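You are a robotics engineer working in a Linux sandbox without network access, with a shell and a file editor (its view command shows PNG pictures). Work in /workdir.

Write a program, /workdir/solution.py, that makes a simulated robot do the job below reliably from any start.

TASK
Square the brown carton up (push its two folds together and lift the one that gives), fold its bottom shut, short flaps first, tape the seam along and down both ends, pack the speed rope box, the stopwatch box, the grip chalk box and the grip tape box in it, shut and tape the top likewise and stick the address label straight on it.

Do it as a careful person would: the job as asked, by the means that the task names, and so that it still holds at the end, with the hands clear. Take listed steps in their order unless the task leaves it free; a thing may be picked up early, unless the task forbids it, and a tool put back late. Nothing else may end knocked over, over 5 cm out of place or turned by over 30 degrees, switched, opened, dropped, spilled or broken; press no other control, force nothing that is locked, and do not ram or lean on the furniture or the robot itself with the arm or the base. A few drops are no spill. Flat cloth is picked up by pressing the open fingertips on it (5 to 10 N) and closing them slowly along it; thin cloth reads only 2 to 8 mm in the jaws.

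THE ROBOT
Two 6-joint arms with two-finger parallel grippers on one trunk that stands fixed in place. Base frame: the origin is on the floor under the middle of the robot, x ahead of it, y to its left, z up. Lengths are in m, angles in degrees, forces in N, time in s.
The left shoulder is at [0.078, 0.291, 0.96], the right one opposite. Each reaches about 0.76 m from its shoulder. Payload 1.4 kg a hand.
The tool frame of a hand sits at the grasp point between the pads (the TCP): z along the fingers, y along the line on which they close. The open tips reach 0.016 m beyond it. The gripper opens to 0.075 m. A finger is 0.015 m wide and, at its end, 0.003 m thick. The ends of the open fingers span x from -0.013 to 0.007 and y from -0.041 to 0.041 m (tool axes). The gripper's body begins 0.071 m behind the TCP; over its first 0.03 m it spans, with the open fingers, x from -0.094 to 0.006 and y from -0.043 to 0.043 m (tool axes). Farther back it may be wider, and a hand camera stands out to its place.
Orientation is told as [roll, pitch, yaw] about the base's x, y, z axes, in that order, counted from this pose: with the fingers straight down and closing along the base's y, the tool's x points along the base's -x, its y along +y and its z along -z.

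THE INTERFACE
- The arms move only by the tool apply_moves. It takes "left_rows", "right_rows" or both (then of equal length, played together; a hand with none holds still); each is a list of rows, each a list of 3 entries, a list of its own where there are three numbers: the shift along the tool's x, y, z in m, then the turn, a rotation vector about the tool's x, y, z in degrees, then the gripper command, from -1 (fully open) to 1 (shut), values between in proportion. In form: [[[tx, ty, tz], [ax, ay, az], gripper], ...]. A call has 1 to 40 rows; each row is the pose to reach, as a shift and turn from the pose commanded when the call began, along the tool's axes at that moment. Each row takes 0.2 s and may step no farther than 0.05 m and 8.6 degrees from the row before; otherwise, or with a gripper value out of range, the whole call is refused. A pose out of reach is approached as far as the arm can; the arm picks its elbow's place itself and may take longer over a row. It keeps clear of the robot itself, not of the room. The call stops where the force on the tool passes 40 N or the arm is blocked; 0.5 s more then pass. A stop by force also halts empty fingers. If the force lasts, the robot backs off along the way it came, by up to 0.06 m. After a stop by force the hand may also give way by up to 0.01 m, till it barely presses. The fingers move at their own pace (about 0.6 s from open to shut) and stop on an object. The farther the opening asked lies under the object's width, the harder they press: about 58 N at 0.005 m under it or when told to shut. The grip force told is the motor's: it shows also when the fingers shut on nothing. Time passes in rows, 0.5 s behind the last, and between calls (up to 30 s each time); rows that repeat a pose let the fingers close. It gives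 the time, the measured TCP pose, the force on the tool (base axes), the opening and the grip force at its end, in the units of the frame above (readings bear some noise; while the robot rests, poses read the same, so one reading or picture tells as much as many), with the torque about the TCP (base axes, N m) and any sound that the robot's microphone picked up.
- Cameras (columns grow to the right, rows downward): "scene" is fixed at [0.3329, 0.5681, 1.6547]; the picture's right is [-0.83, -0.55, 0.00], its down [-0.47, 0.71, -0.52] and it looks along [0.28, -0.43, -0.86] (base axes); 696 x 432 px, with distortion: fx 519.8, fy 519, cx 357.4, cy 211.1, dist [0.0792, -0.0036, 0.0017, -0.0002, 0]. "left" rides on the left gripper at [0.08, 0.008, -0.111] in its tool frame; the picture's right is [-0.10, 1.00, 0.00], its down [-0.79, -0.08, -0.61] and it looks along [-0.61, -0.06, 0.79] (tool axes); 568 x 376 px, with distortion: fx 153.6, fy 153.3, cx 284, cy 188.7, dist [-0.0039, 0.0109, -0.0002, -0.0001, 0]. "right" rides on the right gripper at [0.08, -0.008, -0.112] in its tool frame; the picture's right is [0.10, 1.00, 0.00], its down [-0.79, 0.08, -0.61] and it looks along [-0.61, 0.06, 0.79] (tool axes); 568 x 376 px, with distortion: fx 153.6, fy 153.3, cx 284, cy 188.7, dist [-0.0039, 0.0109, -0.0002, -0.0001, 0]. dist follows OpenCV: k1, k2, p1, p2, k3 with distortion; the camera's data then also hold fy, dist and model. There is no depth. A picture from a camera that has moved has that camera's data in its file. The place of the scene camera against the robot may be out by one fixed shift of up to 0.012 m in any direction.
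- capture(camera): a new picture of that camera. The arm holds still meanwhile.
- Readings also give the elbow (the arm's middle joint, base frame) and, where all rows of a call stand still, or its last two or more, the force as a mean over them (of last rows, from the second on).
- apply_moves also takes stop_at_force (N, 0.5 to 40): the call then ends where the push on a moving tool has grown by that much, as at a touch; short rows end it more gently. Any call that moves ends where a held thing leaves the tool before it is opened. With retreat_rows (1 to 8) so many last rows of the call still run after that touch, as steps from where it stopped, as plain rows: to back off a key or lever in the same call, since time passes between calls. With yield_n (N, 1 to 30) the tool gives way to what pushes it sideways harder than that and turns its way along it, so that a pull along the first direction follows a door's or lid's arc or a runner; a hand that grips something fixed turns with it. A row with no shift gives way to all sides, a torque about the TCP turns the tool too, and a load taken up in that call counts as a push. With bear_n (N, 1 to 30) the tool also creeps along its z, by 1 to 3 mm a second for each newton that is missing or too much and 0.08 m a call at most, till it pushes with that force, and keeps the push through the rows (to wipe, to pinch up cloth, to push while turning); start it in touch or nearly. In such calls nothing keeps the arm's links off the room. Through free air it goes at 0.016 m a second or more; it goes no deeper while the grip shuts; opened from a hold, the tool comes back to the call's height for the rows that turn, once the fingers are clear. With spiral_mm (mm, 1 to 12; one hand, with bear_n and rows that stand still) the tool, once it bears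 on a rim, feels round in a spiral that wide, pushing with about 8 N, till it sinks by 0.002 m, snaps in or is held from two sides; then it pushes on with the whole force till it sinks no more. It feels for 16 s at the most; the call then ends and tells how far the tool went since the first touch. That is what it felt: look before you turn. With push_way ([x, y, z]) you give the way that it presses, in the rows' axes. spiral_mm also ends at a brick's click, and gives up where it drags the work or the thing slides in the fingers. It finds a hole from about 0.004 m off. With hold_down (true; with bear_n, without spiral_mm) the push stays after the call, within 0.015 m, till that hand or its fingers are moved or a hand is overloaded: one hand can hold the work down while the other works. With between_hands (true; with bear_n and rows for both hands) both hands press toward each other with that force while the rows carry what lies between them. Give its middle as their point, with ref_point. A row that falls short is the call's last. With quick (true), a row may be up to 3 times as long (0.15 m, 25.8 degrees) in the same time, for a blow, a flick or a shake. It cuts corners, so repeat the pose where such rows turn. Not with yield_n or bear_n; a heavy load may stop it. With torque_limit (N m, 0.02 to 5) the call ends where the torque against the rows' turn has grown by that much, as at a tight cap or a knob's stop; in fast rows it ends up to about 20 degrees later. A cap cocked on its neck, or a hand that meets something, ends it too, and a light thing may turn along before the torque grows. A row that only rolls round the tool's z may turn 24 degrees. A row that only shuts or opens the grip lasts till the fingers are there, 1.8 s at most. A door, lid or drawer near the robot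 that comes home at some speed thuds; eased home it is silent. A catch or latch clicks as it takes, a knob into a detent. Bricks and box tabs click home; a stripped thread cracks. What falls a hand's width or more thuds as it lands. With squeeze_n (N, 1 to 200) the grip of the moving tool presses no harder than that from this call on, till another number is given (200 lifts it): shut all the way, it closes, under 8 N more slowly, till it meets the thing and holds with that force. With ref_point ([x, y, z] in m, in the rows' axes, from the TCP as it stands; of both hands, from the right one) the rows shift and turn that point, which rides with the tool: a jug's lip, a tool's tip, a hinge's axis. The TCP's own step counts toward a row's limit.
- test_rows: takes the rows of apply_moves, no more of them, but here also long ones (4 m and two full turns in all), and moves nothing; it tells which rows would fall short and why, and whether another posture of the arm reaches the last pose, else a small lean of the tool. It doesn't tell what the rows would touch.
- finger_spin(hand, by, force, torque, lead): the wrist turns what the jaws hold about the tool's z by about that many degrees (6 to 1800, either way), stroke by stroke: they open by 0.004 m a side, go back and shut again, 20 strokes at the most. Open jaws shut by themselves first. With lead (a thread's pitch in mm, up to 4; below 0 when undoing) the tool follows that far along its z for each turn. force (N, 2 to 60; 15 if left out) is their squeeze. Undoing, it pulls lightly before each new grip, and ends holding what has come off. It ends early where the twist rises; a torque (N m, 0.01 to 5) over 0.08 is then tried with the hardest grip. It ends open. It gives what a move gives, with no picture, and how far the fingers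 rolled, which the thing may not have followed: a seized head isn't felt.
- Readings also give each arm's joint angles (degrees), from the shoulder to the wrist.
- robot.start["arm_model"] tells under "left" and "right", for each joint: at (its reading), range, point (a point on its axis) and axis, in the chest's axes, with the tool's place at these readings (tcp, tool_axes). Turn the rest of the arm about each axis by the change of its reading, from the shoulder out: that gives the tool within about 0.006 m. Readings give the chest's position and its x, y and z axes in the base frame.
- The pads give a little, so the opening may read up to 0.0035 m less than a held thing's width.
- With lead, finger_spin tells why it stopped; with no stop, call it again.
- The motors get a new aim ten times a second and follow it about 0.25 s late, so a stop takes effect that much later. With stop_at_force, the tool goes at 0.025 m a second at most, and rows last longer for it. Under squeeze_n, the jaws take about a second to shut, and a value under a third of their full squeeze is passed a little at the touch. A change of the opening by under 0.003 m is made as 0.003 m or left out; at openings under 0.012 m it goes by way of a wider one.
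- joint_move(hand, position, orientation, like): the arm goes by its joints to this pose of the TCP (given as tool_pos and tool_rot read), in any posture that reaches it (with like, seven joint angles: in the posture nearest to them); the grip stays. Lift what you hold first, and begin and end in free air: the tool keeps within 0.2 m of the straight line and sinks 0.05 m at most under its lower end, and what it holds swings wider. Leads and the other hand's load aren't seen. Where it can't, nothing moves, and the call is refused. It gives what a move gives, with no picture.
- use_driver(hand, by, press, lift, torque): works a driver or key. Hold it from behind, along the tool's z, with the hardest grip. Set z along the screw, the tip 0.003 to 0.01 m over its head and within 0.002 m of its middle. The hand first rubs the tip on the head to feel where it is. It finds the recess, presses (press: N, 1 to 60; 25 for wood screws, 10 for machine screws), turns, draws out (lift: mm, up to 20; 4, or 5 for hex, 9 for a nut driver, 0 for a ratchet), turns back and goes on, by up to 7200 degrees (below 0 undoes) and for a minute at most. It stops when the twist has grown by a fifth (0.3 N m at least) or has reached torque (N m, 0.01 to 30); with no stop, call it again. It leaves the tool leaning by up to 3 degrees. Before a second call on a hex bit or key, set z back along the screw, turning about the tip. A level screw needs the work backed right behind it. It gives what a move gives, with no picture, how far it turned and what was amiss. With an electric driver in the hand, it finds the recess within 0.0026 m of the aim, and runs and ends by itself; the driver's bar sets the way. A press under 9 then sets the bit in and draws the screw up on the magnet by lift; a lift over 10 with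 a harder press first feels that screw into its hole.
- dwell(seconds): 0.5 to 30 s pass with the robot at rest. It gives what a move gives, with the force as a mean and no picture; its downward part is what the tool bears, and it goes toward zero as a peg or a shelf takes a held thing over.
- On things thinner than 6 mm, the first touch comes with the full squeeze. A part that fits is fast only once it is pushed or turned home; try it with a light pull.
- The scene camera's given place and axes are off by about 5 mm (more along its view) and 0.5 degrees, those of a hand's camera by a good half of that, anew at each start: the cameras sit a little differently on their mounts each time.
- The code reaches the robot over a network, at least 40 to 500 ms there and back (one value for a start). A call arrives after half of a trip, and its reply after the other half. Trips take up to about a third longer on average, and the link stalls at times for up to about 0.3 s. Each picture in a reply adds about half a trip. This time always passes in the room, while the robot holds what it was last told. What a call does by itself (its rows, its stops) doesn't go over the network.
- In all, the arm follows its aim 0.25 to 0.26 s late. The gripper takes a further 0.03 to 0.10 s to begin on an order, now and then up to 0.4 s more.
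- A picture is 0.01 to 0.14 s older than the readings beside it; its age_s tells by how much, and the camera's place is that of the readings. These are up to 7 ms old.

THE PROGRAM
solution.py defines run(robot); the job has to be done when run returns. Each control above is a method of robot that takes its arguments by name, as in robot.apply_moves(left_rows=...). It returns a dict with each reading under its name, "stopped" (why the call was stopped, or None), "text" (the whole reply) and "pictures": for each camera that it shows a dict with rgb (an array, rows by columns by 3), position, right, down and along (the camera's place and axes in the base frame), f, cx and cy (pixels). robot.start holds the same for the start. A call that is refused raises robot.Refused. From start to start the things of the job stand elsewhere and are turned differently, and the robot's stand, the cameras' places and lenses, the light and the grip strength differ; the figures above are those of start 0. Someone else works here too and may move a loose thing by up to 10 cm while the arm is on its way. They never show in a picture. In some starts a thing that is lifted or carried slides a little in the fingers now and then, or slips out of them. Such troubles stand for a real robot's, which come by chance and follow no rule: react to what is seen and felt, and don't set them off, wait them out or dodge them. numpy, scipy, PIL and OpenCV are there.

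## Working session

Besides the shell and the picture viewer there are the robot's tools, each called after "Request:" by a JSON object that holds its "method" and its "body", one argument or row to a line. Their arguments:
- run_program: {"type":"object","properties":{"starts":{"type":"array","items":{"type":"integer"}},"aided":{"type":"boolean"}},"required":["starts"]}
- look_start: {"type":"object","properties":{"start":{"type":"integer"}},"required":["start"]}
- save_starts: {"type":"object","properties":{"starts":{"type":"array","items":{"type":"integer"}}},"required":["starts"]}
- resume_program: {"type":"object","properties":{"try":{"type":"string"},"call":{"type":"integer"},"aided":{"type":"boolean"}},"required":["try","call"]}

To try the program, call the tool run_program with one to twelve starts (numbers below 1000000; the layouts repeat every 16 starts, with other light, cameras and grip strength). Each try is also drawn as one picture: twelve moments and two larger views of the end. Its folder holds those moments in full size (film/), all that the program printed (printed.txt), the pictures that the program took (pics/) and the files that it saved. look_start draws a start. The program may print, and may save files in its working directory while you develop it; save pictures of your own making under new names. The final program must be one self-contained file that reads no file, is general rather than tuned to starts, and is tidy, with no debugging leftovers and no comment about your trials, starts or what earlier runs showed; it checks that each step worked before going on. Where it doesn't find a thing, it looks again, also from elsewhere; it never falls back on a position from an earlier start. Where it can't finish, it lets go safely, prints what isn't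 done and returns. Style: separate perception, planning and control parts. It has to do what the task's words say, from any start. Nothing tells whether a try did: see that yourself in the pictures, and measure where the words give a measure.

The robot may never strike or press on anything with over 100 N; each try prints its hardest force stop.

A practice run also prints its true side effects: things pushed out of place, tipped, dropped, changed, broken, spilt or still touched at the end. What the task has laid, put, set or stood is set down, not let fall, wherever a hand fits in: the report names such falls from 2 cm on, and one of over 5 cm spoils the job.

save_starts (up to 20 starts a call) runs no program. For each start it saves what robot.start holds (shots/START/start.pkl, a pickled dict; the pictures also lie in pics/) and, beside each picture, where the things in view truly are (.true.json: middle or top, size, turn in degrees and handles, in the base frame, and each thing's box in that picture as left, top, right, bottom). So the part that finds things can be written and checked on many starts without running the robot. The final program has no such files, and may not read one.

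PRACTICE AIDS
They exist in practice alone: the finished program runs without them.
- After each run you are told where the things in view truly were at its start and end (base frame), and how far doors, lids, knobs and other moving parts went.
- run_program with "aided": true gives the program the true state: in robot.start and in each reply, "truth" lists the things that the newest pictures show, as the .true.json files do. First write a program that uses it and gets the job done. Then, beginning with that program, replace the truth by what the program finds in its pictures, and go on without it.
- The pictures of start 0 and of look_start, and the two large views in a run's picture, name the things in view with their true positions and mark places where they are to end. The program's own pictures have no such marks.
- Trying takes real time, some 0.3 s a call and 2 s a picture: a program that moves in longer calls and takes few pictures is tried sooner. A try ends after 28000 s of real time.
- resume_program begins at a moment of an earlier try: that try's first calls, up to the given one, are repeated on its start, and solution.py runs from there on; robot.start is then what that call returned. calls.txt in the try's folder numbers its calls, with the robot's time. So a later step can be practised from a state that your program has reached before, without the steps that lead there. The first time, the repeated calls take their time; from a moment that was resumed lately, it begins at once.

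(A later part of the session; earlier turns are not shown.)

```bash
cd /workdir/dev; cat src/08_seeing.py src/10_calibration.py src/12_tracking.py
```

```text
# =====================================================================================
# Perception: colours, edges, and fitting a model to pictures
# =====================================================================================

# Hue and its tolerance, then the ranges of saturation and brightness, all relative to the colour of the table.
COLOURS = {"card": (-51, 17, (0.17, 0.44), (-1.15, 9)), "tape": (-58, 12, (0.47, 9), (-1.6, 9)),
           "orange": (-42, 22, (0.24, 9), (-1.6, 9)), "red": (-2, 14, (0.35, 9), (-1.8, 9)),
           "purple": (63, 17, (0.18, 9), (-2.2, 9)), "blue": (132, 20, (0.18, 9), (-2.2, 9)),
           "green": (211, 10, (0.22, 9), (-2.2, 9)), "mat": (195, 8, (0.2, 0.85), (-2, 9)),
           "white": (0, 400, (-1, 0.15), (0.12, 9)), "dark": (0, 400, (-1, 0.3), (-9, -0.55)),
           "drawing": (-45, 25, (0.13, 9), (-2, 0.3))}
PRINTED = [colour for colour, _ in Box.KINDS.values()]
DAB = cv2.getStructuringElement(cv2.MORPH_ELLIPSE, (9, 9))


def within(values, low, high, blur):
    return np.clip(0.5 + np.minimum(values - low, high - values) / blur, 0, 1)


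def tints(rgb):
    """Red and blue against green, and brightness, on a logarithmic scale."""
    r, g, b = np.moveaxis(np.log(np.asarray(rgb, np.float32) + 8), -1, 0)
    return np.stack([r - g, b - g, (r + g + b) / 3], -1)


def sample(image, pixels, outside=0.0):
    flat = np.ascontiguousarray(pixels.reshape(len(pixels), -1, 2), np.float32)
    values = cv2.remap(image, flat, None, cv2.INTER_LINEAR, borderValue=(outside,) * 4)
    return values.reshape(pixels.shape[:-1] + image.shape[2:])


class View(Camera):
    """A picture with its camera, and with what the robot itself covers in it."""

    STEP = 4

    def __init__(self, picture, name):
        super().__init__(picture)
        self.name, self.rgb = name, np.ascontiguousarray(picture["rgb"], np.uint8)
        self.hidden = np.zeros(self.rgb.shape[:2], bool)
        self.angles, self.clear_to, self.neutral, self.cache = None, None, vec(-0.08, -0.02, 4.9), {}

    def coarse_rays(self):
        if "rays" not in self.cache:
            rows, columns = self.hidden.shape
            pixels = np.stack(np.meshgrid(np.arange(2, columns, self.STEP), np.arange(2, rows, self.STEP)), -1)
            self.cache["rays"] = self.bearings(pixels).reshape(*pixels.shape[:2], 3)
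        return self.cache["rays"] @ self.pose.R.T

    def mark_robot(self, balls):
        rays, centres, radii = self.coarse_rays(), balls[:, :3] - self.pose.p, balls[:, 3]
        along = rays @ centres.T
        covered = (along > 0) & ((centres ** 2).sum(1) - along ** 2 < radii ** 2)
        self.clear_to = np.where(self.hidden, np.float32(0), self.in_full(np.where(covered, along - radii, 9).min(-1)))
        self.clear_to = self.behind([TRUNK]).clear_to

    def in_full(self, depth):
        return cv2.resize(cv2.erode(depth.astype(np.float32), np.ones((3, 3), np.uint8)), self.hidden.shape[::-1],
                          interpolation=cv2.INTER_NEAREST)

    def behind(self, blocks):
        """This view with what these blocks cover taken as unseen."""
        rays, view = self.coarse_rays(), copy.copy(self)
        depth = Blocks(blocks).hits(self.pose.p, rays.reshape(-1, 3)).min(0, initial=9).reshape(rays.shape[:2])
        view.clear_to = np.minimum(self.clear_to, self.in_full(depth))
        return view

    def shows(self, points, pixels=None):
        """Which of these points lie in the picture and are not covered."""
        pixels = self.project(points) if pixels is None else pixels
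        return sample(self.clear_to, pixels) > np.linalg.norm(points - self.pose.p, axis=-1)

    def table_tints(self):
        rays = self.coarse_rays()
        points = self.pose.p + rays * ((TABLE - self.pose.p[2]) / np.minimum(rays[..., 2:], -1e-3))
        found = tints(self.rgb[2::self.STEP, 2::self.STEP])
        pale = np.hypot(found[..., 0] + 0.08, found[..., 1] + 0.02) < 0.16
        return found[pale & (abs(points[..., :2] - (0.54, -0.05)) < (0.14, 0.55)).all(-1) & self.shows(points)]

    def balance(self, neutral):
        """Takes over the camera's colour of the table, at the brightness that the table has in this picture."""
        table = self.table_tints()
        self.neutral, self.cache = np.r_[neutral[:2], np.median(table[:, 2]) if len(table) > 150 else neutral[2]], {}

    def tint(self):
        if "tint" not in self.cache:
            self.cache["tint"] = tints(cv2.GaussianBlur(self.rgb, (0, 0), 0.6)) - self.neutral.astype(np.float32)
        return self.cache["tint"]

    def likeness(self, material):
        """From 0 to 1, how much each pixel looks like this material."""
        if material not in self.cache:
            red, blue, brightness = np.moveaxis(self.tint(), -1, 0)
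            hue, tolerance, saturations, brightnesses = COLOURS[material]
            tolerance = tolerance + 22 * (self.rgb.max(-1) > 244)
            like = (within(wrap(np.degrees(np.arctan2(blue, red)) - hue), -tolerance, tolerance, 8)
                    * within(np.hypot(red, blue), *saturations, 0.08)
                    * within(brightness, *brightnesses, 0.25)).astype(np.float32)
            self.cache[material] = cv2.morphologyEx(like, cv2.MORPH_CLOSE, DAB) if material in PRINTED else like
        return self.cache[material]


def all_lines(blocks):
    return np.vstack([block.lines() for block in blocks])


class Edges:
    """Short pieces of a model's edges in one view, each with the picture's edges that lie across its normal."""

    PEAKS = 4

    def __init__(self, view, blocks, others, reach):
        self.view, lines = view, all_lines(blocks)
        counts = np.linalg.norm(lines[:, 1] - lines[:, 0], axis=1) * view.K[0, 0] / np.linalg.norm(lines.mean(1) - view.pose.p, axis=1)
        counts = np.where(counts < 2.5, 0, np.ceil(np.minimum(counts, 150) / 11)).astype(int)
        self.line = np.repeat(np.arange(len(lines)), counts)
        self.share = np.concatenate([(np.arange(n) + 0.5) / n for n in counts])
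        self.points = self.on(lines)
        along = (lines[self.line, 1] - lines[self.line, 0]) / counts[self.line, None] * 0.3
        self.pixels = view.project(self.points)
        self.tangent = view.project(self.points + along) - self.pixels
        length = np.linalg.norm(self.tangent, axis=1) + 1e-9
        self.normal = self.tangent[:, ::-1] * (-1, 1) / length[:, None]
        self.offsets, self.weights = np.zeros((2, len(self.line), self.PEAKS))
        self.gradient = np.zeros((len(self.line), 3))
        self.keep((length > 0.7) & (length < 20))
        if len(self.line):
            self.keep(view.shows(self.points[:, None], self.pixels[:, None] + vec(-3, 0, 3)[:, None] * self.normal[:, None]).all(1))
        sides = self.visible_sides(blocks, others) if len(self.line) else None
        if len(self.line):
            self.gradient = np.stack([((view.project(self.points + 1e-4 * axis) - self.pixels) * self.normal).sum(1) / 1e-4
                                      for axis in np.eye(3)], 1)
            self.measure(sides, reach)

    def on(self, lines):
        return lines[self.line, 0] + self.share[:, None] * (lines[self.line, 1] - lines[self.line, 0])

    def keep(self, which):
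        for name in ("line", "share", "points", "pixels", "tangent", "normal", "offsets", "weights", "gradient"):
            setattr(self, name, getattr(self, name)[which])

    def visible_sides(self, blocks, others):
        """Drops hidden pieces and seams within a plane; returns the materials on the two sides of the others."""
        view, scene = self.view, Blocks(blocks + others)
        rays = self.points - view.pose.p
        distance = np.linalg.norm(rays, axis=1)
        seen = scene.hits(view.pose.p, rays / distance[:, None]).min(0) > distance - 0.002
        self.keep(seen)
        if not seen.any():
            return None
        own = {block.material for block in blocks}
        kinds = np.array([block.material if block.material in own else "" for block in blocks + others])
        materials, normals, spots = [], [], []
        for side in (-0.8, 0.8):
            rays = view.bearings(self.pixels + side * self.normal) @ view.pose.R.T
            hits = scene.hits(view.pose.p, rays)
            block, depth = hits.argmin(0), hits.min(0)
            spots.append(view.pose.p + rays * np.minimum(depth, 9)[:, None])
            local = np.einsum("nj,njk->nk", spots[-1] - scene.p[block, 0], scene.R[block])
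            normals.append(scene.R[block, :, (abs(local) - scene.half[block, 0]).argmax(1)])
            materials.append(np.where(depth < 9, kinds[block], ""))
        flush = (abs((normals[0] * normals[1]).sum(1)) > 0.97) & (abs(((spots[0] - spots[1]) * normals[0]).sum(1)) < 0.003)
        real = (materials[0] != materials[1]) | (~flush & (materials[0] != ""))
        self.keep(real)
        return materials[0][real], materials[1][real]

    def measure(self, sides, reach):
        """Finds the strongest edges across each piece, weighted by how well the colours beside them fit."""
        half = int(np.clip(reach * np.median(np.linalg.norm(self.gradient, axis=1)), 3, 25)) + 3
        steps = np.arange(-half, half + 0.1, 0.5)
        grid = (self.pixels[:, None, None] + steps[:, None, None] * self.normal[:, None, None]
                + vec(-1.2, -0.4, 0.4, 1.2)[:, None] * self.tangent[:, None, None])
        profile = sample(self.view.tint(), grid).mean(2)
        slope = np.linalg.norm(profile[:, 2:] - profile[:, :-2], axis=-1)[:, 4:-4]
        middle, before, after = slope[:, 1:-1], slope[:, :-2], slope[:, 2:]
        weights = np.where((middle > before) & (middle >= after), middle ** 2 / (middle ** 2 + 0.04 ** 2), 0)
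        offsets = steps[6:-6] + 0.25 * np.clip((after - before) / (2 * middle - before - after + 1e-9), -1, 1)
        clear = self.view.shows(self.points[:, None, None], grid).all(2)
        weights *= clear[:, :-12] & clear[:, 12:]
        for material in set(np.concatenate(sides)) - {""}:
            likeness = sample(self.view.likeness(material), grid).mean(2)
            beside = [(likeness[:, :-12] + likeness[:, 2:-10]) / 2, (likeness[:, 10:-2] + likeness[:, 12:]) / 2]
            least = 0.5 if material in PRINTED else 0.15
            for own, other, like in zip(sides, sides[::-1], beside):
                weights[own == material] *= least + (1 - least) * like[own == material]
                weights[(own != material) & (other == material)] *= 1 - 0.85 * like[(own != material) & (other == material)]
        best = np.argsort(-weights, axis=1)[:, :self.PEAKS]
        self.offsets, self.weights = np.take_along_axis(offsets, best, 1), np.take_along_axis(weights, best, 1)


def match_edges(shifts, offsets, weights, blur):
    """For pieces shifted along their normals: how well each is matched, and the offset that draws it."""
    nearness = weights * np.exp(-0.5 * ((shifts[..., None] - offsets) / blur) ** 2)
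    matched = nearness.sum(-1)
    return matched, (nearness * offsets).sum(-1) / (matched + 1e-9)


def fit(vary, spread, views, others=(), reach=0.012, rounds=2):
    """The thing vary(x) that best fits the edges in the views, for x about as large as `spread`.

    It carries `support` (the share of its edges that were found), `score` and the uncertainty of x (`doubt`)."""
    x, spread, rng = np.zeros(len(spread)), np.asarray(spread, float), np.random.default_rng(0)
    for turn in range(rounds):
        blocks = vary(*x).blocks()
        edges = [Edges(view, blocks, list(others), reach / (1 + turn)) for view in views]
        lines = all_lines(blocks)
        motions = [(all_lines(vary(*(x + 0.01 * step)).blocks()) - lines) * 100 for step in np.diag(spread)]
        J = np.vstack([np.stack([(e.gradient * e.on(motion)).sum(1) for motion in motions], 1) for e in edges])
        offsets, weights = np.vstack([e.offsets for e in edges]), np.vstack([e.weights for e in edges])
        tries = rng.normal(size=(1 if turn else 16, len(x))) * (0 if turn else 0.7)
        tries[0] = 0
        for blur in (1.2, 1.0, 0.8, 0.8, 0.8) if turn else (3, 2.4, 2, 1.6, 1.3, 1.0, 1.0, 0.8, 0.8):
            matched, drawn = match_edges(tries @ J.T, offsets, weights, blur)
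            weight = matched / (matched + 0.15) / blur ** 2 / 3
            normal = np.einsum("sm,mi,mj->sij", weight, J, J, optimize=True) + np.eye(len(x))
            tries = np.linalg.solve(normal, ((weight * drawn) @ J - x / spread)[..., None])[..., 0]
        scores = (np.log(1 + matched / 0.15) - 0.5).sum(1) / 3 - 0.5 * ((tries + x / spread) ** 2).sum(1)
        best = scores.argmax()
        x = x + spread * tries[best]
    return vary(*x).but(support=np.minimum(matched[best], 1).sum() / (len(J) + 5), score=scores[best], pieces=len(J),
                        doubt=spread * np.sqrt(np.diag(np.linalg.inv(normal[best]))))


def search(thing, views, extent, turns, places=3, each=4):
    """Guesses at which the thing's colours fill its shape, within this extent (x, y) about its pose and among these turns.

    Yields some guesses for each of the best places."""
    cell, layer = 0.005, 0.025
    parts = [(b.material, b.inner_points(0.012) - thing.pose.p * (1, 1, 0)) for b in thing.marks()]
    reach = int(max(np.linalg.norm(points[:, :2], axis=1).max() for _, points in parts) / cell) + 2
    xs, ys = [np.arange(-int(half / cell) - reach, int(half / cell) + reach + 1) * cell for half in extent]
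    plane = np.stack(np.meshgrid(xs, ys, [0], indexing="ij"), -1)[:, :, 0] + thing.pose.p * (1, 1, 0)
    slices = {}
    for material, points in parts:
        for level in set(np.round(points[:, 2] / layer)):
            slices.setdefault((material, level), []).append(points[np.round(points[:, 2] / layer) == level])
    scores = np.zeros((len(turns), len(xs) - 2 * reach, len(ys) - 2 * reach))
    for (material, _), points in slices.items():
        points = np.vstack(points)
        level, votes, seen = plane + Z * points[:, 2].mean(), 0, 0
        for view in views:
            pixels = view.project(level)
            shows = view.shows(level, pixels)
            votes, seen = votes + shows * sample(view.likeness(material), pixels), seen + shows
        votes = ((votes + 0.1) / (seen + 1)).astype(np.float32)
        for k, turn in enumerate(turns):
            cells = np.round((points @ rz(turn).T)[:, :2] / cell).astype(int) + reach
            stamp = np.zeros((2 * reach + 1, 2 * reach + 1), np.float32)
            np.add.at(stamp, tuple(cells.T), 1)
            scores[k] += cv2.matchTemplate(votes, stamp, cv2.TM_CCORR)
    scores /= sum(len(points) for _, points in parts)
    for _ in range(places):
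        guesses, around = [], np.unravel_index(scores.argmax(), scores.shape)[1:]
        for _ in range(each):
            k, i, j = np.unravel_index(scores.argmax(), scores.shape)
            guesses.append(thing.varied(xs[i + reach], ys[j + reach], turns[k]).but(filled=scores[k, i, j]))
            scores[abs(np.array(turns) - turns[k]) < 16, max(i - 3, 0):i + 4, max(j - 3, 0):j + 4] = 0
        scores[:, max(around[0] - 12, 0):around[0] + 13, max(around[1] - 12, 0):around[1] + 13] = 0
        yield guesses


def hulls(things):
    return [block for thing in things for block in thing.hull()]


def find(thing, views, extent, turns, known=(), each=4):
    """The thing where the views show it, within an extent about its pose and at one of these turns from it; or None."""
    others = hulls(known)
    for guesses in search(thing, [view.behind(others) for view in views], extent, turns, each=each):
        best = max((fit(guess.varied, (0.008, 0.008, 8), views, others, 0.014) for guess in guesses), key=lambda t: t.score)
        best = max(best, fit(best.varied, (0.014, 0.014, 10), views, others, 0.022), key=lambda t: t.score)
        if best.support > thing.SUPPORT:
            return best
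    return None


# =====================================================================================
# Perception: calibration of the arms from what their cameras see
# =====================================================================================

def gripper_mask(view, arm, opening):
    """True on the pixels of a hand camera that the hand itself covers."""
    camera = copy.copy(view)
    camera.pose = arm.mount
    mask = np.zeros(view.rgb.shape[:2], np.uint8)
    solids = [[(x, y, z) for x in (-0.09, -0.002) for y in (-0.05, 0.05) for z in (-0.072, -0.1)],
              [(x, y, z) for x in (-0.075, -0.012) for y in (-0.032, 0.032) for z in (-0.09, -0.16)]]
    for s in (-1, 1):
        inner = s * opening / 2
        solids.append([(x, inner + s * y, 0.017) for x in (-0.008, 0.008) for y in (0, 0.004)]
                      + [(x, inner + s * y, -0.072) for x in (-0.07, 0.002) for y in (0, 0.028)])
    for solid in solids:
        cv2.fillConvexPoly(mask, cv2.convexHull(np.round(camera.project(np.array(solid))).astype(np.int32)), 1)
    return cv2.dilate(mask, np.ones((5, 5), np.uint8)) > 0


def find_features(view):
    """Bearings and descriptors of a picture's SIFT features."""
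    gray = cv2.cvtColor(view.rgb, cv2.COLOR_RGB2GRAY)
    sift = cv2.SIFT_create(1200, 4, 0.015, 10, 1.2, True)
    points, descriptors = sift.detectAndCompute(gray, (~view.hidden).astype(np.uint8))
    if len(points) < 10:
        return np.zeros((0, 3)), np.zeros((0, 128), np.float32)
    return view.bearings([k.pt for k in points]), np.sqrt(descriptors / descriptors.sum(1, keepdims=True))


def match_features(views, most=60):
    """Rows of (view, view, bearing, bearing) for the features that two pictures share."""
    features = [find_features(view) for view in views]
    rng = np.random.default_rng(0)
    rows = []
    for i, (rays_i, descriptors_i) in enumerate(features):
        for j, (rays_j, descriptors_j) in enumerate(features[:i]):
            if min(len(rays_i), len(rays_j)) == 0 or views[i].pose.gap(views[j].pose)[0] < 0.03:
                continue
            likeness = descriptors_i @ descriptors_j.T
            a, b = np.arange(len(rays_i)), likeness.argmax(1)
            mutual = likeness.argmax(0)[b] == a
            best = likeness[a, b]
            likeness[a, b] = 0
            a = a[mutual & (1 - best < 0.55 * (1 - likeness.max(1)))]
            if len(a) >= 8:
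                rows += [(i, j, *rays_i[k], *rays_j[b[k]]) for k in rng.permutation(a)[:most]]
    return np.array(rows).reshape(-1, 8)


class Calibration:
    """The joint offsets, arm bases and camera mounts under which all pictures agree with each other and with the things' shapes."""

    ARM_SPREAD = [0.7, 0.8, 0.8, 2.0, 2.5, 2.5] + [0.002] * 3 + [0.25] * 3 + [0.002, 0.002, 0.004, 0.4, 0.5]
    VIEW_SPREAD = [0.0006] * 3 + [0.12] * 3
    THING_SPREAD = (0.03, 0.03, 6.0)

    def __init__(self, arms, views):
        self.arms, self.views, self.matches = arms, views, match_features(views)
        self.own = len(self.ARM_SPREAD)
        self.spread = np.r_[self.ARM_SPREAD * 2, self.VIEW_SPREAD * len(views)]
        self.x = np.zeros(len(self.spread))
        self.advance(0)
        for scale in np.r_[np.geomspace(0.06, 0.003, 12), [0.003] * 3]:
            normal, gradient = self.feature_equations(self.camera_motions(), scale)
            self.advance(np.linalg.solve(normal, gradient))

    def unknowns(self, k):
        first = self.own * HANDS.index(self.views[k].name)
        return np.r_[first:first + self.own, 2 * self.own + 6 * k + np.arange(6)]

    def camera(self, k, own):
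        """The pose of a view's camera, its mount and its arm's base, under these values of its unknowns."""
        view = self.views[k]
        arm = self.arms[view.name]
        mount = Pose(arm.nominal_mount.p + own[6:9], rotation(own[9:12]) @ arm.nominal_mount.R)
        base = arm.nominal_base @ Pose(own[12:15], rotation((own[15], own[16], 0)))
        pose = arm.chain(view.angles + own[:6], base)[1] @ mount
        return Pose(pose.p + own[-6:-3], rotation(own[-3:]) @ pose.R), mount, base

    def advance(self, step):
        self.x += step
        for k, view in enumerate(self.views):
            arm, own = self.arms[view.name], (self.x * self.spread)[self.unknowns(k)]
            view.pose, arm.mount, arm.base = self.camera(k, own)
            arm.offsets = own[:6]

    def camera_motions(self):
        """How each camera shifts and turns with each unknown."""
        motions = np.zeros((len(self.views), 6, len(self.x)))
        for k, view in enumerate(self.views):
            unknowns = self.unknowns(k)
            own, here = (self.x * self.spread)[unknowns], self.camera(k, (self.x * self.spread)[unknowns])[0]
            for n, step in zip(unknowns, np.diag(0.01 * self.spread[unknowns])):
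                moved = self.camera(k, own + step)[0]
                motions[k, :, n] = 100 * np.r_[moved.p - here.p, cv2.Rodrigues(moved.R @ here.R.T)[0][:, 0]]
        return motions

    def feature_equations(self, motions, scale):
        """Normal equations that make the rays of matched features meet and keep the unknowns small."""
        first, second = self.matches[:, :2].astype(int).T
        p, R = np.array([view.pose.p for view in self.views]), np.array([view.pose.R for view in self.views])
        a = np.einsum("nij,nj->ni", R[first], self.matches[:, 2:5])
        b = np.einsum("nij,nj->ni", R[second], self.matches[:, 5:8])
        base = p[second] - p[first]
        normal, at_a, at_b = np.cross(a, b), np.cross(b, base), np.cross(base, a)
        size = np.sqrt((at_a ** 2).sum(1) + (at_b ** 2).sum(1))
        error = (normal * base).sum(1) / size
        along = normal - base * ((normal * base).sum(1) / (base ** 2).sum(1))[:, None]
        J = np.zeros((len(error), len(self.views), 6))
        J[np.arange(len(error)), first] = np.hstack([-along, np.cross(a, at_a)]) / size[:, None]
        J[np.arange(len(error)), second] = np.hstack([along, np.cross(b, at_b)]) / size[:, None]
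        J = J.reshape(len(error), -1) @ motions.reshape(-1, len(self.x))
        weight = 1 / (1 + (error / scale) ** 2) ** 2 / (2 * scale) ** 2
        return J.T @ (J * weight[:, None]) + np.eye(len(self.x)), -J.T @ (weight * error) - self.x

    def refine(self, things, reach, blur):
        """Adjusts the arms and the things together, by the things' edges. Returns the things."""
        motions, size = self.camera_motions(), len(self.x)
        rows, edges = [], []
        for n, thing in enumerate(things):
            blocks, others = thing.blocks(), [b for other in things if other is not thing for b in other.blocks()]
            shifts = [(all_lines(thing.varied(*step).blocks()) - all_lines(blocks)) * 100 for step in np.diag(self.THING_SPREAD) / 100]
            for view, motion in zip(self.views, motions):
                e = Edges(view, blocks, others, reach)
                J = np.zeros((len(e.line), size + 3 * len(things)))
                J[:, :size] = -np.hstack([e.gradient, np.cross(e.points - view.pose.p, e.gradient)]) @ motion
                J[:, size + 3 * n:size + 3 * n + 3] = np.stack([(e.gradient * e.on(shift)).sum(1) for shift in shifts], 1)
                rows.append(J), edges.append(e)
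        J, offsets, weights = np.vstack(rows), np.vstack([e.offsets for e in edges]), np.vstack([e.weights for e in edges])
        normal, gradient, step = np.eye(J.shape[1]), np.zeros(J.shape[1]), np.zeros(J.shape[1])
        normal[:size, :size], gradient[:size] = self.feature_equations(motions, 0.002 * blur + 0.001)
        for width in np.geomspace(blur, max(0.8, blur / 3), 8):
            matched, drawn = match_edges(J @ step, offsets, weights, width)
            weight = matched / (matched + 0.15) / width ** 2 / 3
            step = np.linalg.solve(normal + J.T @ (J * weight[:, None]), gradient + J.T @ (weight * drawn))
        self.advance(step[:size])
        self.support = np.minimum(matched, 1).mean()
        return [thing.varied(*change) for thing, change in zip(things, step[size:].reshape(-1, 3) * self.THING_SPREAD)]


def take_stock(arms, views):
    """Calibrates the arms on views of the whole table and returns the things in them by name; None for those not found."""
    calibration, things = Calibration(arms, views), {}

    def add(name, *guess, **settings):
        things[name] = find(guess[0], views, *guess[1:], [t for t in things.values() if t and type(t) is not Mat], **settings)

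    def refine(*stages):
        names = [name for name, thing in things.items() if thing]
        for reach, blur in stages:
            things.update(zip(names, calibration.refine([things[name] for name in names], reach, blur)))

    add("carton", Carton.lying(0.45, -0.08, -90, 3.4), (0.2, 0.25), np.arange(-96, 97, 6), each=2)
    add("mat", Mat(Pose((0.45, -0.1, MAT - 0.001))), (0.16, 0.2), np.arange(-8, 9, 4), each=1)
    add("tape gun", Gun(Pose((0.5, -0.42, Gun.HEIGHT))), (0.22, 0.25), np.arange(0, 360, 6), each=2)
    if all(things.values()):
        refine((0.025, 7), (0.015, 3), (0.008, 1.5))
        middle = things["mat"].pose.p
        add("label feeder", Feeder(Pose((middle[0] + 0.26, -0.3, TABLE + Feeder.SIZE[2] / 2))), (0.15, 0.25), np.arange(-48, 49, 6))
        for name, (_, size) in Box.KINDS.items():
            add(name, Box(name, Pose((middle[0] + 0.1, 0.05, TABLE + size[2] / 2))), (0.23, 0.48), np.arange(0, 180, 6))
        refine((0.015, 3), (0.008, 1.5), (0.006, 1))
        masked = [view.behind(hulls(filter(None, things.values()))) for view in views]
        placard = next(search(Placard(Pose((middle[0] + 0.28, 0.08, TABLE))), masked, (0.15, 0.3), np.arange(-20, 21, 4)))[0]
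        if placard.filled > 0.35:
            things["placard"] = placard
    return things


# =====================================================================================
# Perception: following the things through the job
# =====================================================================================

def by_score(thing):
    return thing.score


def recognise(guesses, views, known, extent=0.12, turns=30):
    """The best fit at one of the guesses or within an extent about the first; None if the views do not bear it out."""
    others = hulls(known)
    fits = [fit(guess.varied, (0.008, 0.008, 5), views, others, 0.016) for guess in guesses]
    fits.append(find(guesses[0], views, (extent, extent), np.arange(-turns, turns + 1, 6), known, each=2))
    best = max(filter(None, fits), key=by_score)
    return best if best.support > best.SUPPORT else None


def edge_score(blocks, views, others):
    """How well the views bear out the edges of these blocks, just where they are."""
    edges = [Edges(view, blocks, others, 0.004) for view in views]
    offsets, weights = np.vstack([e.offsets for e in edges]), np.vstack([e.weights for e in edges])
    matched = match_edges(np.zeros(len(offsets)), offsets, weights, 1.3)[0]
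    return (np.log(1 + matched / 0.15) - 0.5).sum() / 3


def fit_carton(carton, views, known, flaps):
    """The carton with its shear and these upper flaps as the views show them. Each flap has a range of angles."""
    others = hulls(known)
    for wall, (low, high) in flaps.items():
        rest = others + [block for k, block in enumerate(carton.blocks()) if k != 4 + wall]
        carton = carton.folded({wall: max(np.arange(low, high + 1, 5), key=lambda angle: edge_score([carton.flap(wall, angle)], views, rest)
                                          - min(abs(angle - carton.upper[wall]) / 15, 2))})

    def vary(x, y, yaw, shear, *bends):
        bent = carton.folded({wall: carton.upper[wall] + bend for wall, bend in zip(flaps, bends)})
        return bent.sheared(carton.shear + shear, 3).varied(x, y, yaw)

    return fit(vary, (0.004, 0.004, 2, 3) + (4,) * len(flaps), views, others, 0.01)


def fit_in_hand(thing, tool, views, others):
    """A thing, given in the tool's frame, where it has slid to between the jaws."""
    def vary(x, y, z, *turn):
        return thing.but(pose=tool @ Pose((x, y, z), rotation(turn)) @ thing.pose)

    found = fit(vary, (0.005, 0.001, 0.005, 1, 6, 1), views, others, 0.016)
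    return found.but(pose=tool.inverse() @ found.pose)
```

```bash
cd /workdir/dev; cat src/20_gestures.py src/25_planning.py
```

```text
# =====================================================================================
# Planning: how the hands stand to the things
# =====================================================================================

class Way:
    """A waypoint: the tool's pose, the jaws' opening, and the force to exert at a point given in the tool's frame.

    What is left out stays as it was. A loose pose may lean as far as it takes to be within reach."""

    def __init__(self, pose=None, jaws=None, push=None, at=TIP, loose=False):
        self.pose, self.jaws, self.push, self.at, self.loose = pose, jaws, push, at, loose

    def __add__(self, shift):
        """The same waypoint somewhere else, in free air."""
        return Way(self.pose + shift, self.jaws, FREE, loose=True)

    def pushing(self, force):
        return Way(self.pose, self.jaws, force, self.at, self.loose)

    def pose_for(self, arm):
        return arm.eased(self.pose) if self.loose else self.pose


def shifted(moment, shift):
    """A moment gives the waypoints of one hand or both by name."""
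    return {hand: way + shift for hand, way in moment.items()}


def at_tip(point, R):
    return Pose(point - R @ TIP, R)


def pinch(carton, wall, toward, angle=0.0, offset=0.04, lean=45.0):
    """The jaws across a flap, with the hand leaning along its edge to the side that `toward` points to."""
    flap = carton.hinge(wall) @ Pose(FREE, rx(-angle))
    s = np.sign(flap.R[:, 0] @ toward)
    return flap @ Pose((s * offset, 0, 0.055), axes((-s * sind(lean), 0, -cosd(lean)), s * X))


def side_pinch(carton, hand, wall, angle=0.0):
    """A long flap held by the hand from its own side."""
    return pinch(carton, wall, SIDE[hand] * carton.pose.R[:, 0], angle)


def end_pinch(carton, wall, angle):
    """A long flap held at its near end, so that the hand can turn it shut."""
    return pinch(carton, wall, -carton.pose.R[:, 0], angle, 0.08, 72)


def towing_pinch(carton):
    return pinch(carton, 2, -carton.pose.R[:, 1], 0, 0, 20)


class FlapPush:
    """A closed fingertip that shuts a flap (sign 1) or spreads it (-1); attitude(angle) is its rotation in the carton's frame."""

    def __init__(self, carton, wall, sign, attitude, along=0.0):
        self.carton, self.hinge, self.sign, self.attitude, self.along = carton, carton.hinge(wall), sign, attitude, along

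    def normal(self, angle):
        return self.sign * self.hinge.R @ vec(0, cosd(angle), -sind(angle))

    def stand_off(self, angle, R):
        normal = self.normal(angle)
        return (0.001 + abs(normal @ R) @ (0.0075, 0.003, 0)) * normal

    def way(self, angle, moment=0.0, gap=0.0, radius=0.054, along=0.0):
        R, normal = self.carton.pose.R @ self.attitude(angle), self.normal(angle)
        point = self.hinge.at(self.along + along, radius * sind(angle), radius * cosd(angle))
        return Way(at_tip(point - self.stand_off(angle, R) - gap * normal, R), SHUT, moment / radius * normal, loose=True)

    def angle(self, pose, about):
        """The flap's angle that follows from the hand's pose."""
        _, inward, up = self.hinge.local(pose.at(TIP) + self.stand_off(about, pose.R))
        return atand(inward, up)


def short_flap_push(carton, hand):
    inward = -SIDE[hand] * X

    def attitude(angle):
        lean = np.interp(angle, (0, 90, 130, 150), (52, 45, 33, 20))
        return axes(sind(lean) * inward - cosd(lean) * Z, -Z - inward)

    return FlapPush(carton, 1 - SIDE[hand], 1, attitude)


def top_short_flap_pushes(carton):
    far = FlapPush(carton, 0, 1, lambda angle: ry(10) @ from_rpy(0, np.interp(angle, (0, 90, 128), (-36, -22, -15)), 90))
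    return {"left": short_flap_push(carton, "left"), "right": far}


def long_flap_pushes(carton):
    return {"left": FlapPush(carton, 1, 1, lambda angle: axes((0.707, -0.55, -0.707), -Z), 0.022),
            "right": FlapPush(carton, 3, 1, lambda angle: axes((-0.2, 0.643, -0.766), -Z), 0.022)}


def spreading_pushes(carton):
    return {hand: FlapPush(carton, 2 + SIDE[hand], -1,
                           lambda angle, s=SIDE[hand]: from_rpy(s * np.interp(-angle, (0, 60, 90, 125), (6, 0, 0, 15)), -15, 0))
            for hand in HANDS}


def flaps_pushed(pushes, *arguments, **settings):
    return {hand: push.way(*arguments, **settings) for hand, push in pushes.items()}


def presser(carton):
    """The open fingertips on both short flaps."""
    return Way(carton.pose @ at_tip(vec(0, -0.018, 0.046), rz(90) @ from_rpy(0, -25, 0)), WIDE)


def astride(carton, angle):
    """The open fingertips on both long flaps, near the end at which the tape is cut."""
    opening = 2 * (0.076 - 0.052 * sind(angle) + 0.002 * cosd(angle))
    return Way(carton.pose @ at_tip(vec(-0.06, 0, 0.053 + 0.052 * cosd(angle)), axes((sind(40), 0, -cosd(40)), -Z)), min(opening, WIDE))


def steadying(carton):
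    """A closed fingertip beside the tape, clear of the gun's way."""
    return Way(carton.pose @ at_tip(vec(-0.04, 0.052, 0.05), axes((0.433, -0.75, -0.5), -Z) @ rz(270)), SHUT)


def by_the_sides(carton, point, pitch, force=0.0, gap=0.0):
    """Both closed fingertips on the long walls, on the line across the carton through this point."""
    R = rz(carton.heading)
    return {hand: Way(at_tip(point - s * (0.08 + gap) * R[:, 1], R @ from_rpy(40 * s, pitch, 0)), SHUT, s * force * R[:, 1])
            for hand, s in SIDE.items()}


def fingertip_on(hand, point, push=FREE):
    return Way(at_tip(point, from_rpy(30 * SIDE[hand], -15, 0)), SHUT, push, loose=True)


class Squaring:
    """The left fingertip stops the left fold on the mat; the right one pushes the other fold toward it and up."""

    def __init__(self, carton):
        self.floor = Pose((*carton.hinge(3).at(0, 0, -carton.HINGE[3])[:2], MAT), rz(carton.pose.yaw))
        self.facing = self.floor.R @ rz(90)

    def stop(self, gap=0.0, push=FREE):
        return Way(at_tip(self.floor.at(-0.104 - gap, 0, 0), self.facing @ from_rpy(-42, -10, 0)), SHUT, push, loose=True)

    def diagonal(self, shear):
        return self.floor.R @ vec(0.2 + 0.15 * cosd(shear), 0, 0.15 * sind(shear))

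    def fold(self, shear, push=FREE, gap=0.0):
        point = self.floor.at(0.1 + (0.15 + gap) * cosd(shear) + np.interp(shear, (90, 100), (0, 0.003 + gap)), 0,
                              0.004 + (0.15 + gap) * sind(shear) + np.interp(shear, (90, 100), (0, 0.003)))
        R = self.facing @ from_rpy(max(18 - 0.3 * shear, -9), np.interp(shear, (96, 126), (-10, -31)), 0)
        at = vec(0, 0.005, np.interp(shear, (90, 100), (0.01, 0.004)))
        return Way(Pose(point - R @ at, R), SHUT, push, at, loose=True)

    def raising(self, shear):
        diagonal, along = self.diagonal(shear), self.floor.R[:, 0]
        force = min(22, 23 * np.linalg.norm(diagonal) / sind(shear) + 1) * unit(diagonal)
        return {"left": self.stop(0, force @ along * along - 2 * Z), "right": self.fold(shear, -force)}

    def overbending(self, shear):
        return self.fold(shear, -3 * unit(unit(self.diagonal(shear)) + 0.4 * Z))

    def around(self, shear, left, right, push=FREE):
        """Both fingertips at these gaps from the folds."""
        return {"left": self.stop(left, push), "right": self.fold(shear, gap=right)}


class Erecting:
    """The right hand holds the lying tube by its upper flap, carries it tilted and stands it up over its lower edge."""

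    EDGE = vec(0, -0.077, -0.123)
    STAGES = ((20, 0.3, 0, 30), (33, 0.7, 0.005, 15), (33, 1, 0.005, 10), (35, 1, 0, 10), (50, 1, 0, 0), (65, 1, 0, 0), (80, 1, 0, 0),
              (89, 1, 0, 0))

    def __init__(self, lying, standing):
        self.lying = lying
        self.feet = [Pose((*pose.at(self.EDGE)[:2], MAT), rz(pose.yaw)) for pose in (lying.pose, standing.pose)]

    def tilted(self, tilt, share, lift):
        foot = self.feet[0].blend(self.feet[1], share)
        R = foot.R @ rx(90 - tilt)
        return self.lying.but(pose=Pose(foot.p + lift * Z - R @ self.EDGE, R))

    def approach(self):
        pose, back = side_pinch(self.lying, "right", 1, -45), 0.04 * self.lying.pose.R[:, 2]
        return [Way(pose + back - 0.018 * Z, WIDE), Way(pose - 0.018 * Z, WIDE), Way(pose, 0.03)]

    def ways(self):
        return [Way(side_pinch(self.tilted(tilt, share, lift), "right", 1, -bend), SHUT, -np.interp(tilt, (33, 50), (0, 2)) * Z)
                for tilt, share, lift, bend in self.STAGES]


class Tumble:
    """A quarter turn of the carton away from the robot, held between the fingertips at its centre of mass."""

    CENTRE = vec(0, 0, -0.012)

    def __init__(self, carton, place):
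        self.carton = carton
        self.start, self.place = [Pose(there.pose.at(self.CENTRE), rz(there.heading)) for there in (carton, place)]

    def turned(self, angle, lift=0.0):
        base = self.start.blend(self.place, min(1, angle / 40))
        R = base.R @ ry(angle) @ self.start.R.T @ self.carton.pose.R
        height = -((self.carton.pose.local(self.carton.corners()) - self.CENTRE) @ R[2]).min()
        return self.carton.but(pose=Pose(vec(*base.p[:2], MAT + height + lift) - R @ self.CENTRE, R))

    def hold(self, angle, lift=0.0, force=9.0, gap=0.0):
        carton = self.turned(angle, lift)
        return by_the_sides(carton, carton.pose.at(self.CENTRE), min(angle, 85) - 70, force, gap)


class Taping:
    """The gun's way down the far end wall, along the seam and down the near one: rows of the roller's place along the
    seam and above the top, the gun's tilt, and the force along the seam and upward."""

    APPROACH = [(-0.14, 0.03, 80, 0, 0), (-0.135, -0.05, 85, 0, 0)]
    FIRST_WALL = [(-0.115, -0.05, 85, 5, 0), (-0.115, -0.005, 85, 5, 0), (-0.115, 0, 85, 1, 0), (-0.112, 0.024, 82, 0, 0)]
    FIRST_HALF = [(-0.09, 0.022, 80, 0, 0), (-0.09, 0.012, 80, 0, -5), (-0.04, 0.012, 80, 1, -5), (0, 0.012, 80, 1, -5)]
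    SECOND_HALF = [(0.05, 0.012, 60, 1, -5), (0.09, 0.012, 45, 1, -5), (0.097, 0.012, 42, 0, -1), (0.125, 0.02, 38, 0, 0)]
    LAST_WALL = [(0.125, -0.008, 36, 0, 0), (0.124, -0.022, 34, 0, 0), (0.115, -0.022, 34, -3.5, 0), (0.115, -0.052, 34, -3.5, 0)]
    CUT = [(0.115, -0.052, 48, -3, 0), (0.12, -0.052, 62, -3, 0)]
    LEAVE = [(0.14, -0.052, 62, 0, 0), (0.15, 0.03, 62, 0, 0)]

    def __init__(self, carton, grasp):
        self.top, self.grasp = carton.pose @ Pose(0.05 * Z, rz(180)), grasp

    def way(self, x, z, tilt, along, up):
        R = self.top.R @ np.column_stack([(-cosd(tilt), 0, -sind(tilt)), (-sind(tilt), 0, cosd(tilt)), Y])
        gun = Pose(self.top.at(x, 0, z) - R @ Gun.ROLLER, R)
        return Way(gun @ self.grasp, SHUT, self.top.R @ vec(along, 0, up), self.grasp.local(Gun.ROLLER))

    def moments(self, rows, holder, force=0.0):
        """The gun's waypoints while the left hand holds the carton down against its pull."""
        return [{"right": self.way(*row), "left": holder.pushing(-force * Z - 0.5 * row[3] * self.top.R[:, 0])} for row in rows]


# Where the tool stands in the frame of what it holds.
GUN_CARRYING_GRASP = Pose((-0.058, -0.0177, -0.005), from_rpy(0, -30, 0))
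GUN_TAPING_GRASP = Pose((-0.062, -0.0177, -0.005), from_rpy(0, 20, 180))


def box_grasp(box, offset, depth, lean):
    return at_tip(vec(offset, 0, box.size[2] / 2 - depth), from_rpy(0, lean, 0))


def box_holds(box):
    """Grasps with what they cost and the opening that they need, cheapest first. Skewed ones reach farther."""
    holds = []
    for lean, roll, twist, flip in itertools.product((0, -15, 15, 25, 35, 45, 50), (0, -10, 10, -20, 20), (0, -10, 10, -20, 20), (0, 180)):
        width = box.size[1] / cosd(twist) / cosd(roll)
        opening = width + (0.015 + 0.02 * sind(abs(lean))) * abs(sind(twist)) + 0.012
        height = max(box.size[2] - 0.02, 0.003 + opening / 2 * abs(sind(roll)) + 0.0075 * sind(abs(lean)))
        if opening <= WIDE and height + width / 2 * abs(sind(roll)) <= box.size[2] - 0.006:
            grasp = at_tip(vec(0, 0, height - box.size[2] / 2), rz(twist + flip) @ rx(roll) @ from_rpy(0, -lean, 0))
            holds.append((abs(lean) / 120 + (abs(roll) + abs(twist)) / 50, grasp, min(WIDE, opening + 0.01)))
    return sorted(holds, key=lambda hold: hold[0])


def box_drag(box, arm, lean):
    """The side of a closed fingertip on a box's top, a little before its middle."""
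    out = unit((box.pose.p - arm.base.p) * (1, 1, 0))
    R = rotation(lean * np.cross(out, Z)) @ from_rpy(0, 0, atand(out[1], out[0]) + 90 * arm.side)
    return Way(at_tip(box.pose.at(0, 0, box.size[2] / 2 + 0.002) - 0.008 * out, R), SHUT)


def label_grasp(incline):
    return at_tip(vec(-0.03, 0, 0), rz(20) @ axes((cosd(incline), 0, -sind(incline)), -Y))


class Packing:
    """The rope lies along the carton's left wall; the other boxes stand crosswise beside it, the lowest one last and in the middle."""

    ORDER = ("speed rope box", "grip chalk box", "grip tape box", "stopwatch box")
    PLACES = dict(zip(ORDER, ((-0.012, 0.008, 0), (0.037, -0.021, -90), (-0.037, -0.023, -90), (0, -0.023, -90))))
    FLOOR = -0.043

    def __init__(self, carton):
        self.frame = carton.pose

    @staticmethod
    def grasp(box):
        return box_grasp(box, -0.045, 0.014, 8) if box.name == Packing.ORDER[0] else box_grasp(box, -0.012, 0.012, -9)

    def place(self, box, height=0.0, share=1.0, aside=0.0):
        x, y, yaw = self.PLACES[box.name]
        return self.frame @ Pose((share * x, y + aside, self.FLOOR + box.size[2] / 2 + height), rz(yaw))

    def descent(self, box, grasp):
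        """Waypoints from above the flaps to the floor; the last but one is just above the other boxes."""
        aside = 0.015 if self.PLACES[box.name][2] else 0.0
        stages = ((0.18, 0.5, aside), (0.1, 0.7, aside), (0.05, 1, aside), (0.046, 1, 0), (0.005, 1, 0))
        return [Way(self.place(box, *stage) @ grasp, SHUT, loose=True) for stage in stages]

    def crosswise(self, y, z, lean=-9.0, jaws=None):
        return Way(self.frame @ at_tip(vec(0, y, self.FLOOR + z), from_rpy(0, lean, -90)), jaws, loose=True)

    def shove(self):
        """The open fingers' backs push the rope to the wall."""
        return [self.crosswise(*row, WIDE) for row in ((-0.015, 0.19, -9), (-0.02, 0.08, -9), (-0.03, 0.029, -13), (0, 0.028, -6),
                                                       (0.034, 0.027, 2), (0, 0.03, -4))]


def label_place(carton):
    """On the near long flap, with its long side along the seam."""
    return carton.pose @ Pose((0, -0.038, 0.05))


def label_press(place, x=0.02, y=0.0, push=FREE):
    return Way(at_tip(place.at(x, y, 0), rz(place.yaw - 10) @ from_rpy(-35, -25, 0)), SHUT, push, loose=True)


# =====================================================================================
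# Planning: places, grasps, viewpoints and routes
# =====================================================================================

HOME, PARK, HIGH = vec(5, 10, 85, 65, 90, 0), vec(-15, 10, 85, 65, 90, 0), vec(0, 5, 70, 60, 90, 0)
LOOKOUTS = [vec(*posture) for posture in itertools.product((-15, 0, 15, 30), (-10, 12, 35), (65, 85, 105), (25, 55, 80), (60, 90, 120), (0,))]
SIDE_ZONE = Block(Pose((0.5, -0.855, TABLE)), (1.0, 0.4, 0.15))
NOTHING = np.zeros((0, 4))


def clearance(balls, obstacles):
    return (obstacles.distances(balls[:, :3]) - balls[:, 3]).min(initial=1.0)


def apart(first, second):
    """The gap between two arms' balls. The robot keeps a wide berth about its upper arms."""
    radii = [balls[:, 3] + 0.04 * (np.arange(len(balls)) >= len(balls) - 5) for balls in (first, second)]
    return (np.linalg.norm(first[:, None, :3] - second[:, :3], axis=-1) - radii[0][:, None] - radii[1]).min()


class Limb:
    """An arm as it stands, with its jaws' opening and the balls, in the tool's frame, of what it carries."""

    def __init__(self, arm, angles, jaws, cargo=NOTHING):
        self.arm, self.angles, self.jaws, self.cargo = arm, angles, jaws, cargo

    def at(self, angles):
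        return Limb(self.arm, angles, self.jaws, self.cargo)

    def balls(self):
        return np.vstack([placed(self.cargo, self.arm.tool(self.angles)), arm_balls(self.arm, self.angles, self.jaws)])

    def ways_off(self):
        """Postures above this one."""
        tool = self.arm.tool(self.angles)
        shifts = (0.05 * Z, 0.12 * Z, 0.04 * Z - 0.06 * tool.R[:, 2])
        postures = [self.arm.solve(self.arm.eased(tool + shift)) for shift in shifts]
        return [posture for posture in postures if self.arm.margin(posture) > 0]


class Planner:
    """Plans among the things as they were last seen. An ease of 1 is comfortable, one of 0 only just possible."""

    def __init__(self, arms, things):
        self.arms, self.things = arms, things

    def others(self, *names):
        return [thing for name, thing in self.things.items() if thing and name not in names + ("mat",)]

    def obstacles(self, *without):
        return Blocks([SIDE_ZONE] + hulls(self.others(*without)))

    def table(self):
        return Blocks([Block(self.things["mat"].pose @ Pose((0.5 - MAT_SIZE[0] / 2, 0, -0.1)), (1, 2, 0.2))])

    def overhang(self, thing):
        """What it counts against a place that the thing stands out over the table's front edge, or the carton over the mat."""
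        local = self.things["mat"].pose.local(thing.footing())[:, :2]
        off_table, off_mat = (-local[:, 0] - MAT_SIZE[0] / 2).max(), (abs(local) - MAT_SIZE[:2] / 2).max()
        return max(0, off_table - 0.03) / 0.03 + np.clip(off_mat - 0.03, 0, 0.05) / 0.25 * isinstance(thing, Carton)

    def ease(self, name, shapes, moments, enough=-9.0):
        """The ease with which these shapes of a thing, and the hands at these moments, fit in; gives up under `enough`."""
        obstacles, table = self.obstacles(name), self.table()
        worst = min([1.0] + [clearance(thing_balls(shape), obstacles) / 0.012 for shape in shapes])
        for moment in moments:
            bodies = []
            for hand, way in moment.items():
                arm = self.arms[hand]
                pose = arm.eased(way.pose, 8) if way.loose else way.pose
                angles = arm.solve(pose)
                worst = min(worst, arm.margin(angles) / 8, 1 - pose.gap(way.pose)[1] / 40)
                if worst < enough or angles is None:
                    return worst
                bodies.append(arm_balls(arm, angles, WIDE if way.jaws is None else way.jaws))
                worst = min(worst, clearance(bodies[-1], obstacles) / 0.012, clearance(bodies[-1][2 * len(FINGER_BALLS):], table) / 0.012)
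            if len(bodies) == 2:
                worst = min(worst, apart(*bodies) / 0.012)
        return worst

    def merit(self, name, thing, needs, enough=-9.0):
        """How good the thing's place is for needs(thing), which gives shapes and moments."""
        overhang = self.overhang(thing)
        return -9.0 if 1 - overhang < enough else self.ease(name, *needs(thing), enough + overhang) - overhang

    def station(self, name, wish, needs, turns=(0,), reach=0.12):
        """The thing at the best place near the wished one."""
        steps = np.arange(-reach, reach + 1e-6, 0.015)
        best, best_score = wish, -9.0
        for cost, *change in sorted((math.hypot(x, y) / 0.3 + abs(turn) / 70, x, y, turn) for x in steps for y in steps for turn in turns):
            if 1 - cost < best_score:
                break
            score = self.merit(name, wish.varied(*change), needs, best_score + cost) - cost
            if score > best_score:
                best, best_score = wish.varied(*change), score
        return best

    def glide(self, name, thing, goal, *hindrances):
        """Poses by which a thing slides to its goal without touching the others, and the clearance that it keeps."""
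        obstacles = Blocks([SIDE_ZONE] + hulls(self.others(name) + list(hindrances)))
        balls = placed(thing_balls(thing), thing.pose.inverse())
        wanted = min(0.012, *(clearance(placed(balls, pose), obstacles) - 0.002 for pose in (thing.pose, goal.pose)))

        def room(path):
            poses = [a.blend(b, t) for a, b in zip([thing.pose] + path, path) for t in np.linspace(0.1, 1, 10)]
            return min(wanted, *(clearance(placed(balls, pose), obstacles) for pose in poses))

        detours = sorted(itertools.product((-0.1, -0.05, 0, 0.05), (-0.1, -0.05, 0, 0.05, 0.1), (0.1, 0.5, 0.9)), key=lambda d: math.hypot(*d[:2]))
        halfway = (thing.pose.p + goal.pose.p) / 2
        path = [goal.pose]
        if room(path) < wanted:
            path = max([path] + [[Pose(halfway + (x, y, 0), thing.pose.blend(goal.pose, t).R), goal.pose] for x, y, t in detours], key=room)
        return path, room(path)

    def box_holds(self, name):
        """The ways to take hold of a box where it lies, best first: score, hand and grasp."""
        box, holds = self.things[name], []
        for cost, grasp, opening in box_holds(box):
            if holds and 1 - cost < holds[0][0] - 0.4:
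                break
            for hand in HANDS:
                way = Way(box.pose @ grasp, opening)
                score = self.ease(name, [], [{hand: way}], enough=0.2)
                if score > 0.2:
                    holds = sorted(holds + [(score - cost, hand, Way(grasp, opening))], key=lambda hold: -hold[0])
        return holds

    def route(self, limb, goal, other):
        """The postures by which an arm gets to its goal, and by how much it keeps more than the wanted clearance."""
        obstacles, table, beside, arm = self.obstacles(), self.table(), other.balls(), limb.arm

        def room(angles):
            balls = limb.at(angles).balls()
            return min(clearance(balls, obstacles), clearance(balls, table), apart(balls, beside) + 0.005, (arm.margin(angles) + 3) / 100)

        ends = [(arm.tool(angles).p, room(angles) - 0.004) for angles in (limb.angles, goal)]

        @functools.cache
        def slack(a, b):
            postures = np.linspace(nodes[a], nodes[b], 2 + int(abs(nodes[a] - nodes[b]).max() / 3))[1:]
            return min(room(q) - min(0.025, *(least + 0.1 * np.linalg.norm(arm.tool(q).p - p) for p, least in ends)) for q in postures)

        nodes, stages = [limb.angles, goal], []
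        for postures in (limb.ways_off(), [HOME, PARK, HIGH], limb.at(goal).ways_off()):
            stages.append([()] + [(len(nodes) + k,) for k in range(len(postures))])
            nodes += postures
        paths = sorted(((0, *sum(vias, ()), 1) for vias in itertools.product(*stages)),
                       key=lambda path: sum(abs(nodes[a] - nodes[b]) @ (2, 2, 1.5, 1, 1, 0.5) + 5 for a, b in zip(path, path[1:])))
        best = None
        for path in paths:
            least = min(slack(a, b) for a, b in zip(path, path[1:]))
            if best is None or least > best[1]:
                best = [nodes[k] for k in path[1:]], least
            if least >= 0:
                break
        return best

    def routes(self, limbs, goals):
        """The hands' routes in the order in which they are best taken, and their least slack."""
        best = None
        for order in itertools.permutations(goals):
            now, plan, least = dict(limbs), [], 1.0
            for hand in order:
                postures, slack = self.route(now[hand], goals[hand], now[OTHER[hand]])
                now[hand], least = now[hand].at(goals[hand]), min(least, slack)
                plan.append((hand, postures))
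            if best is None or least > best[1]:
                best = plan, least
            if least >= 0:
                break
        return best

    def lookout(self, limb, other, lens, points, hiding, seen_from):
        """The posture that shows these points best, past the hiding blocks and from elsewhere than the places seen from."""
        arm, lens, beside, hiding = limb.arm, copy.copy(lens), other.balls(), Blocks(hiding)

        def worth(angles):
            lens.pose = arm.tool(angles) @ arm.mount
            rays = points - lens.pose.p
            distances = np.linalg.norm(rays, axis=1)
            rays, centres = rays / distances[:, None], beside[:, :3] - lens.pose.p
            along = rays @ centres.T
            behind_arm = ((centres ** 2).sum(1) - along ** 2 < beside[:, 3] ** 2) & (along > 0) & (along < distances[:, None])
            seen = lens.shows(points) & ~behind_arm.any(1) & (hiding.hits(lens.pose.p, rays).min(0, initial=9) > distances)
            novelty = min([1.0] + [np.linalg.norm(lens.pose.p - place) / 0.2 for place in seen_from])
            return (seen * np.minimum(1, 0.25 / distances)).mean() * (0.2 + 0.8 * novelty) - abs(angles - limb.angles).max() / 600

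        obstacles, table = self.obstacles(), self.table()
        for angles in sorted(LOOKOUTS + [limb.angles], key=worth, reverse=True):
            balls = limb.at(angles).balls()
            if angles is limb.angles or min(clearance(balls, obstacles), clearance(balls, table) - 0.03, apart(balls, beside),
                                            arm.margin(angles) / 200) > 0.04:
                return angles
```

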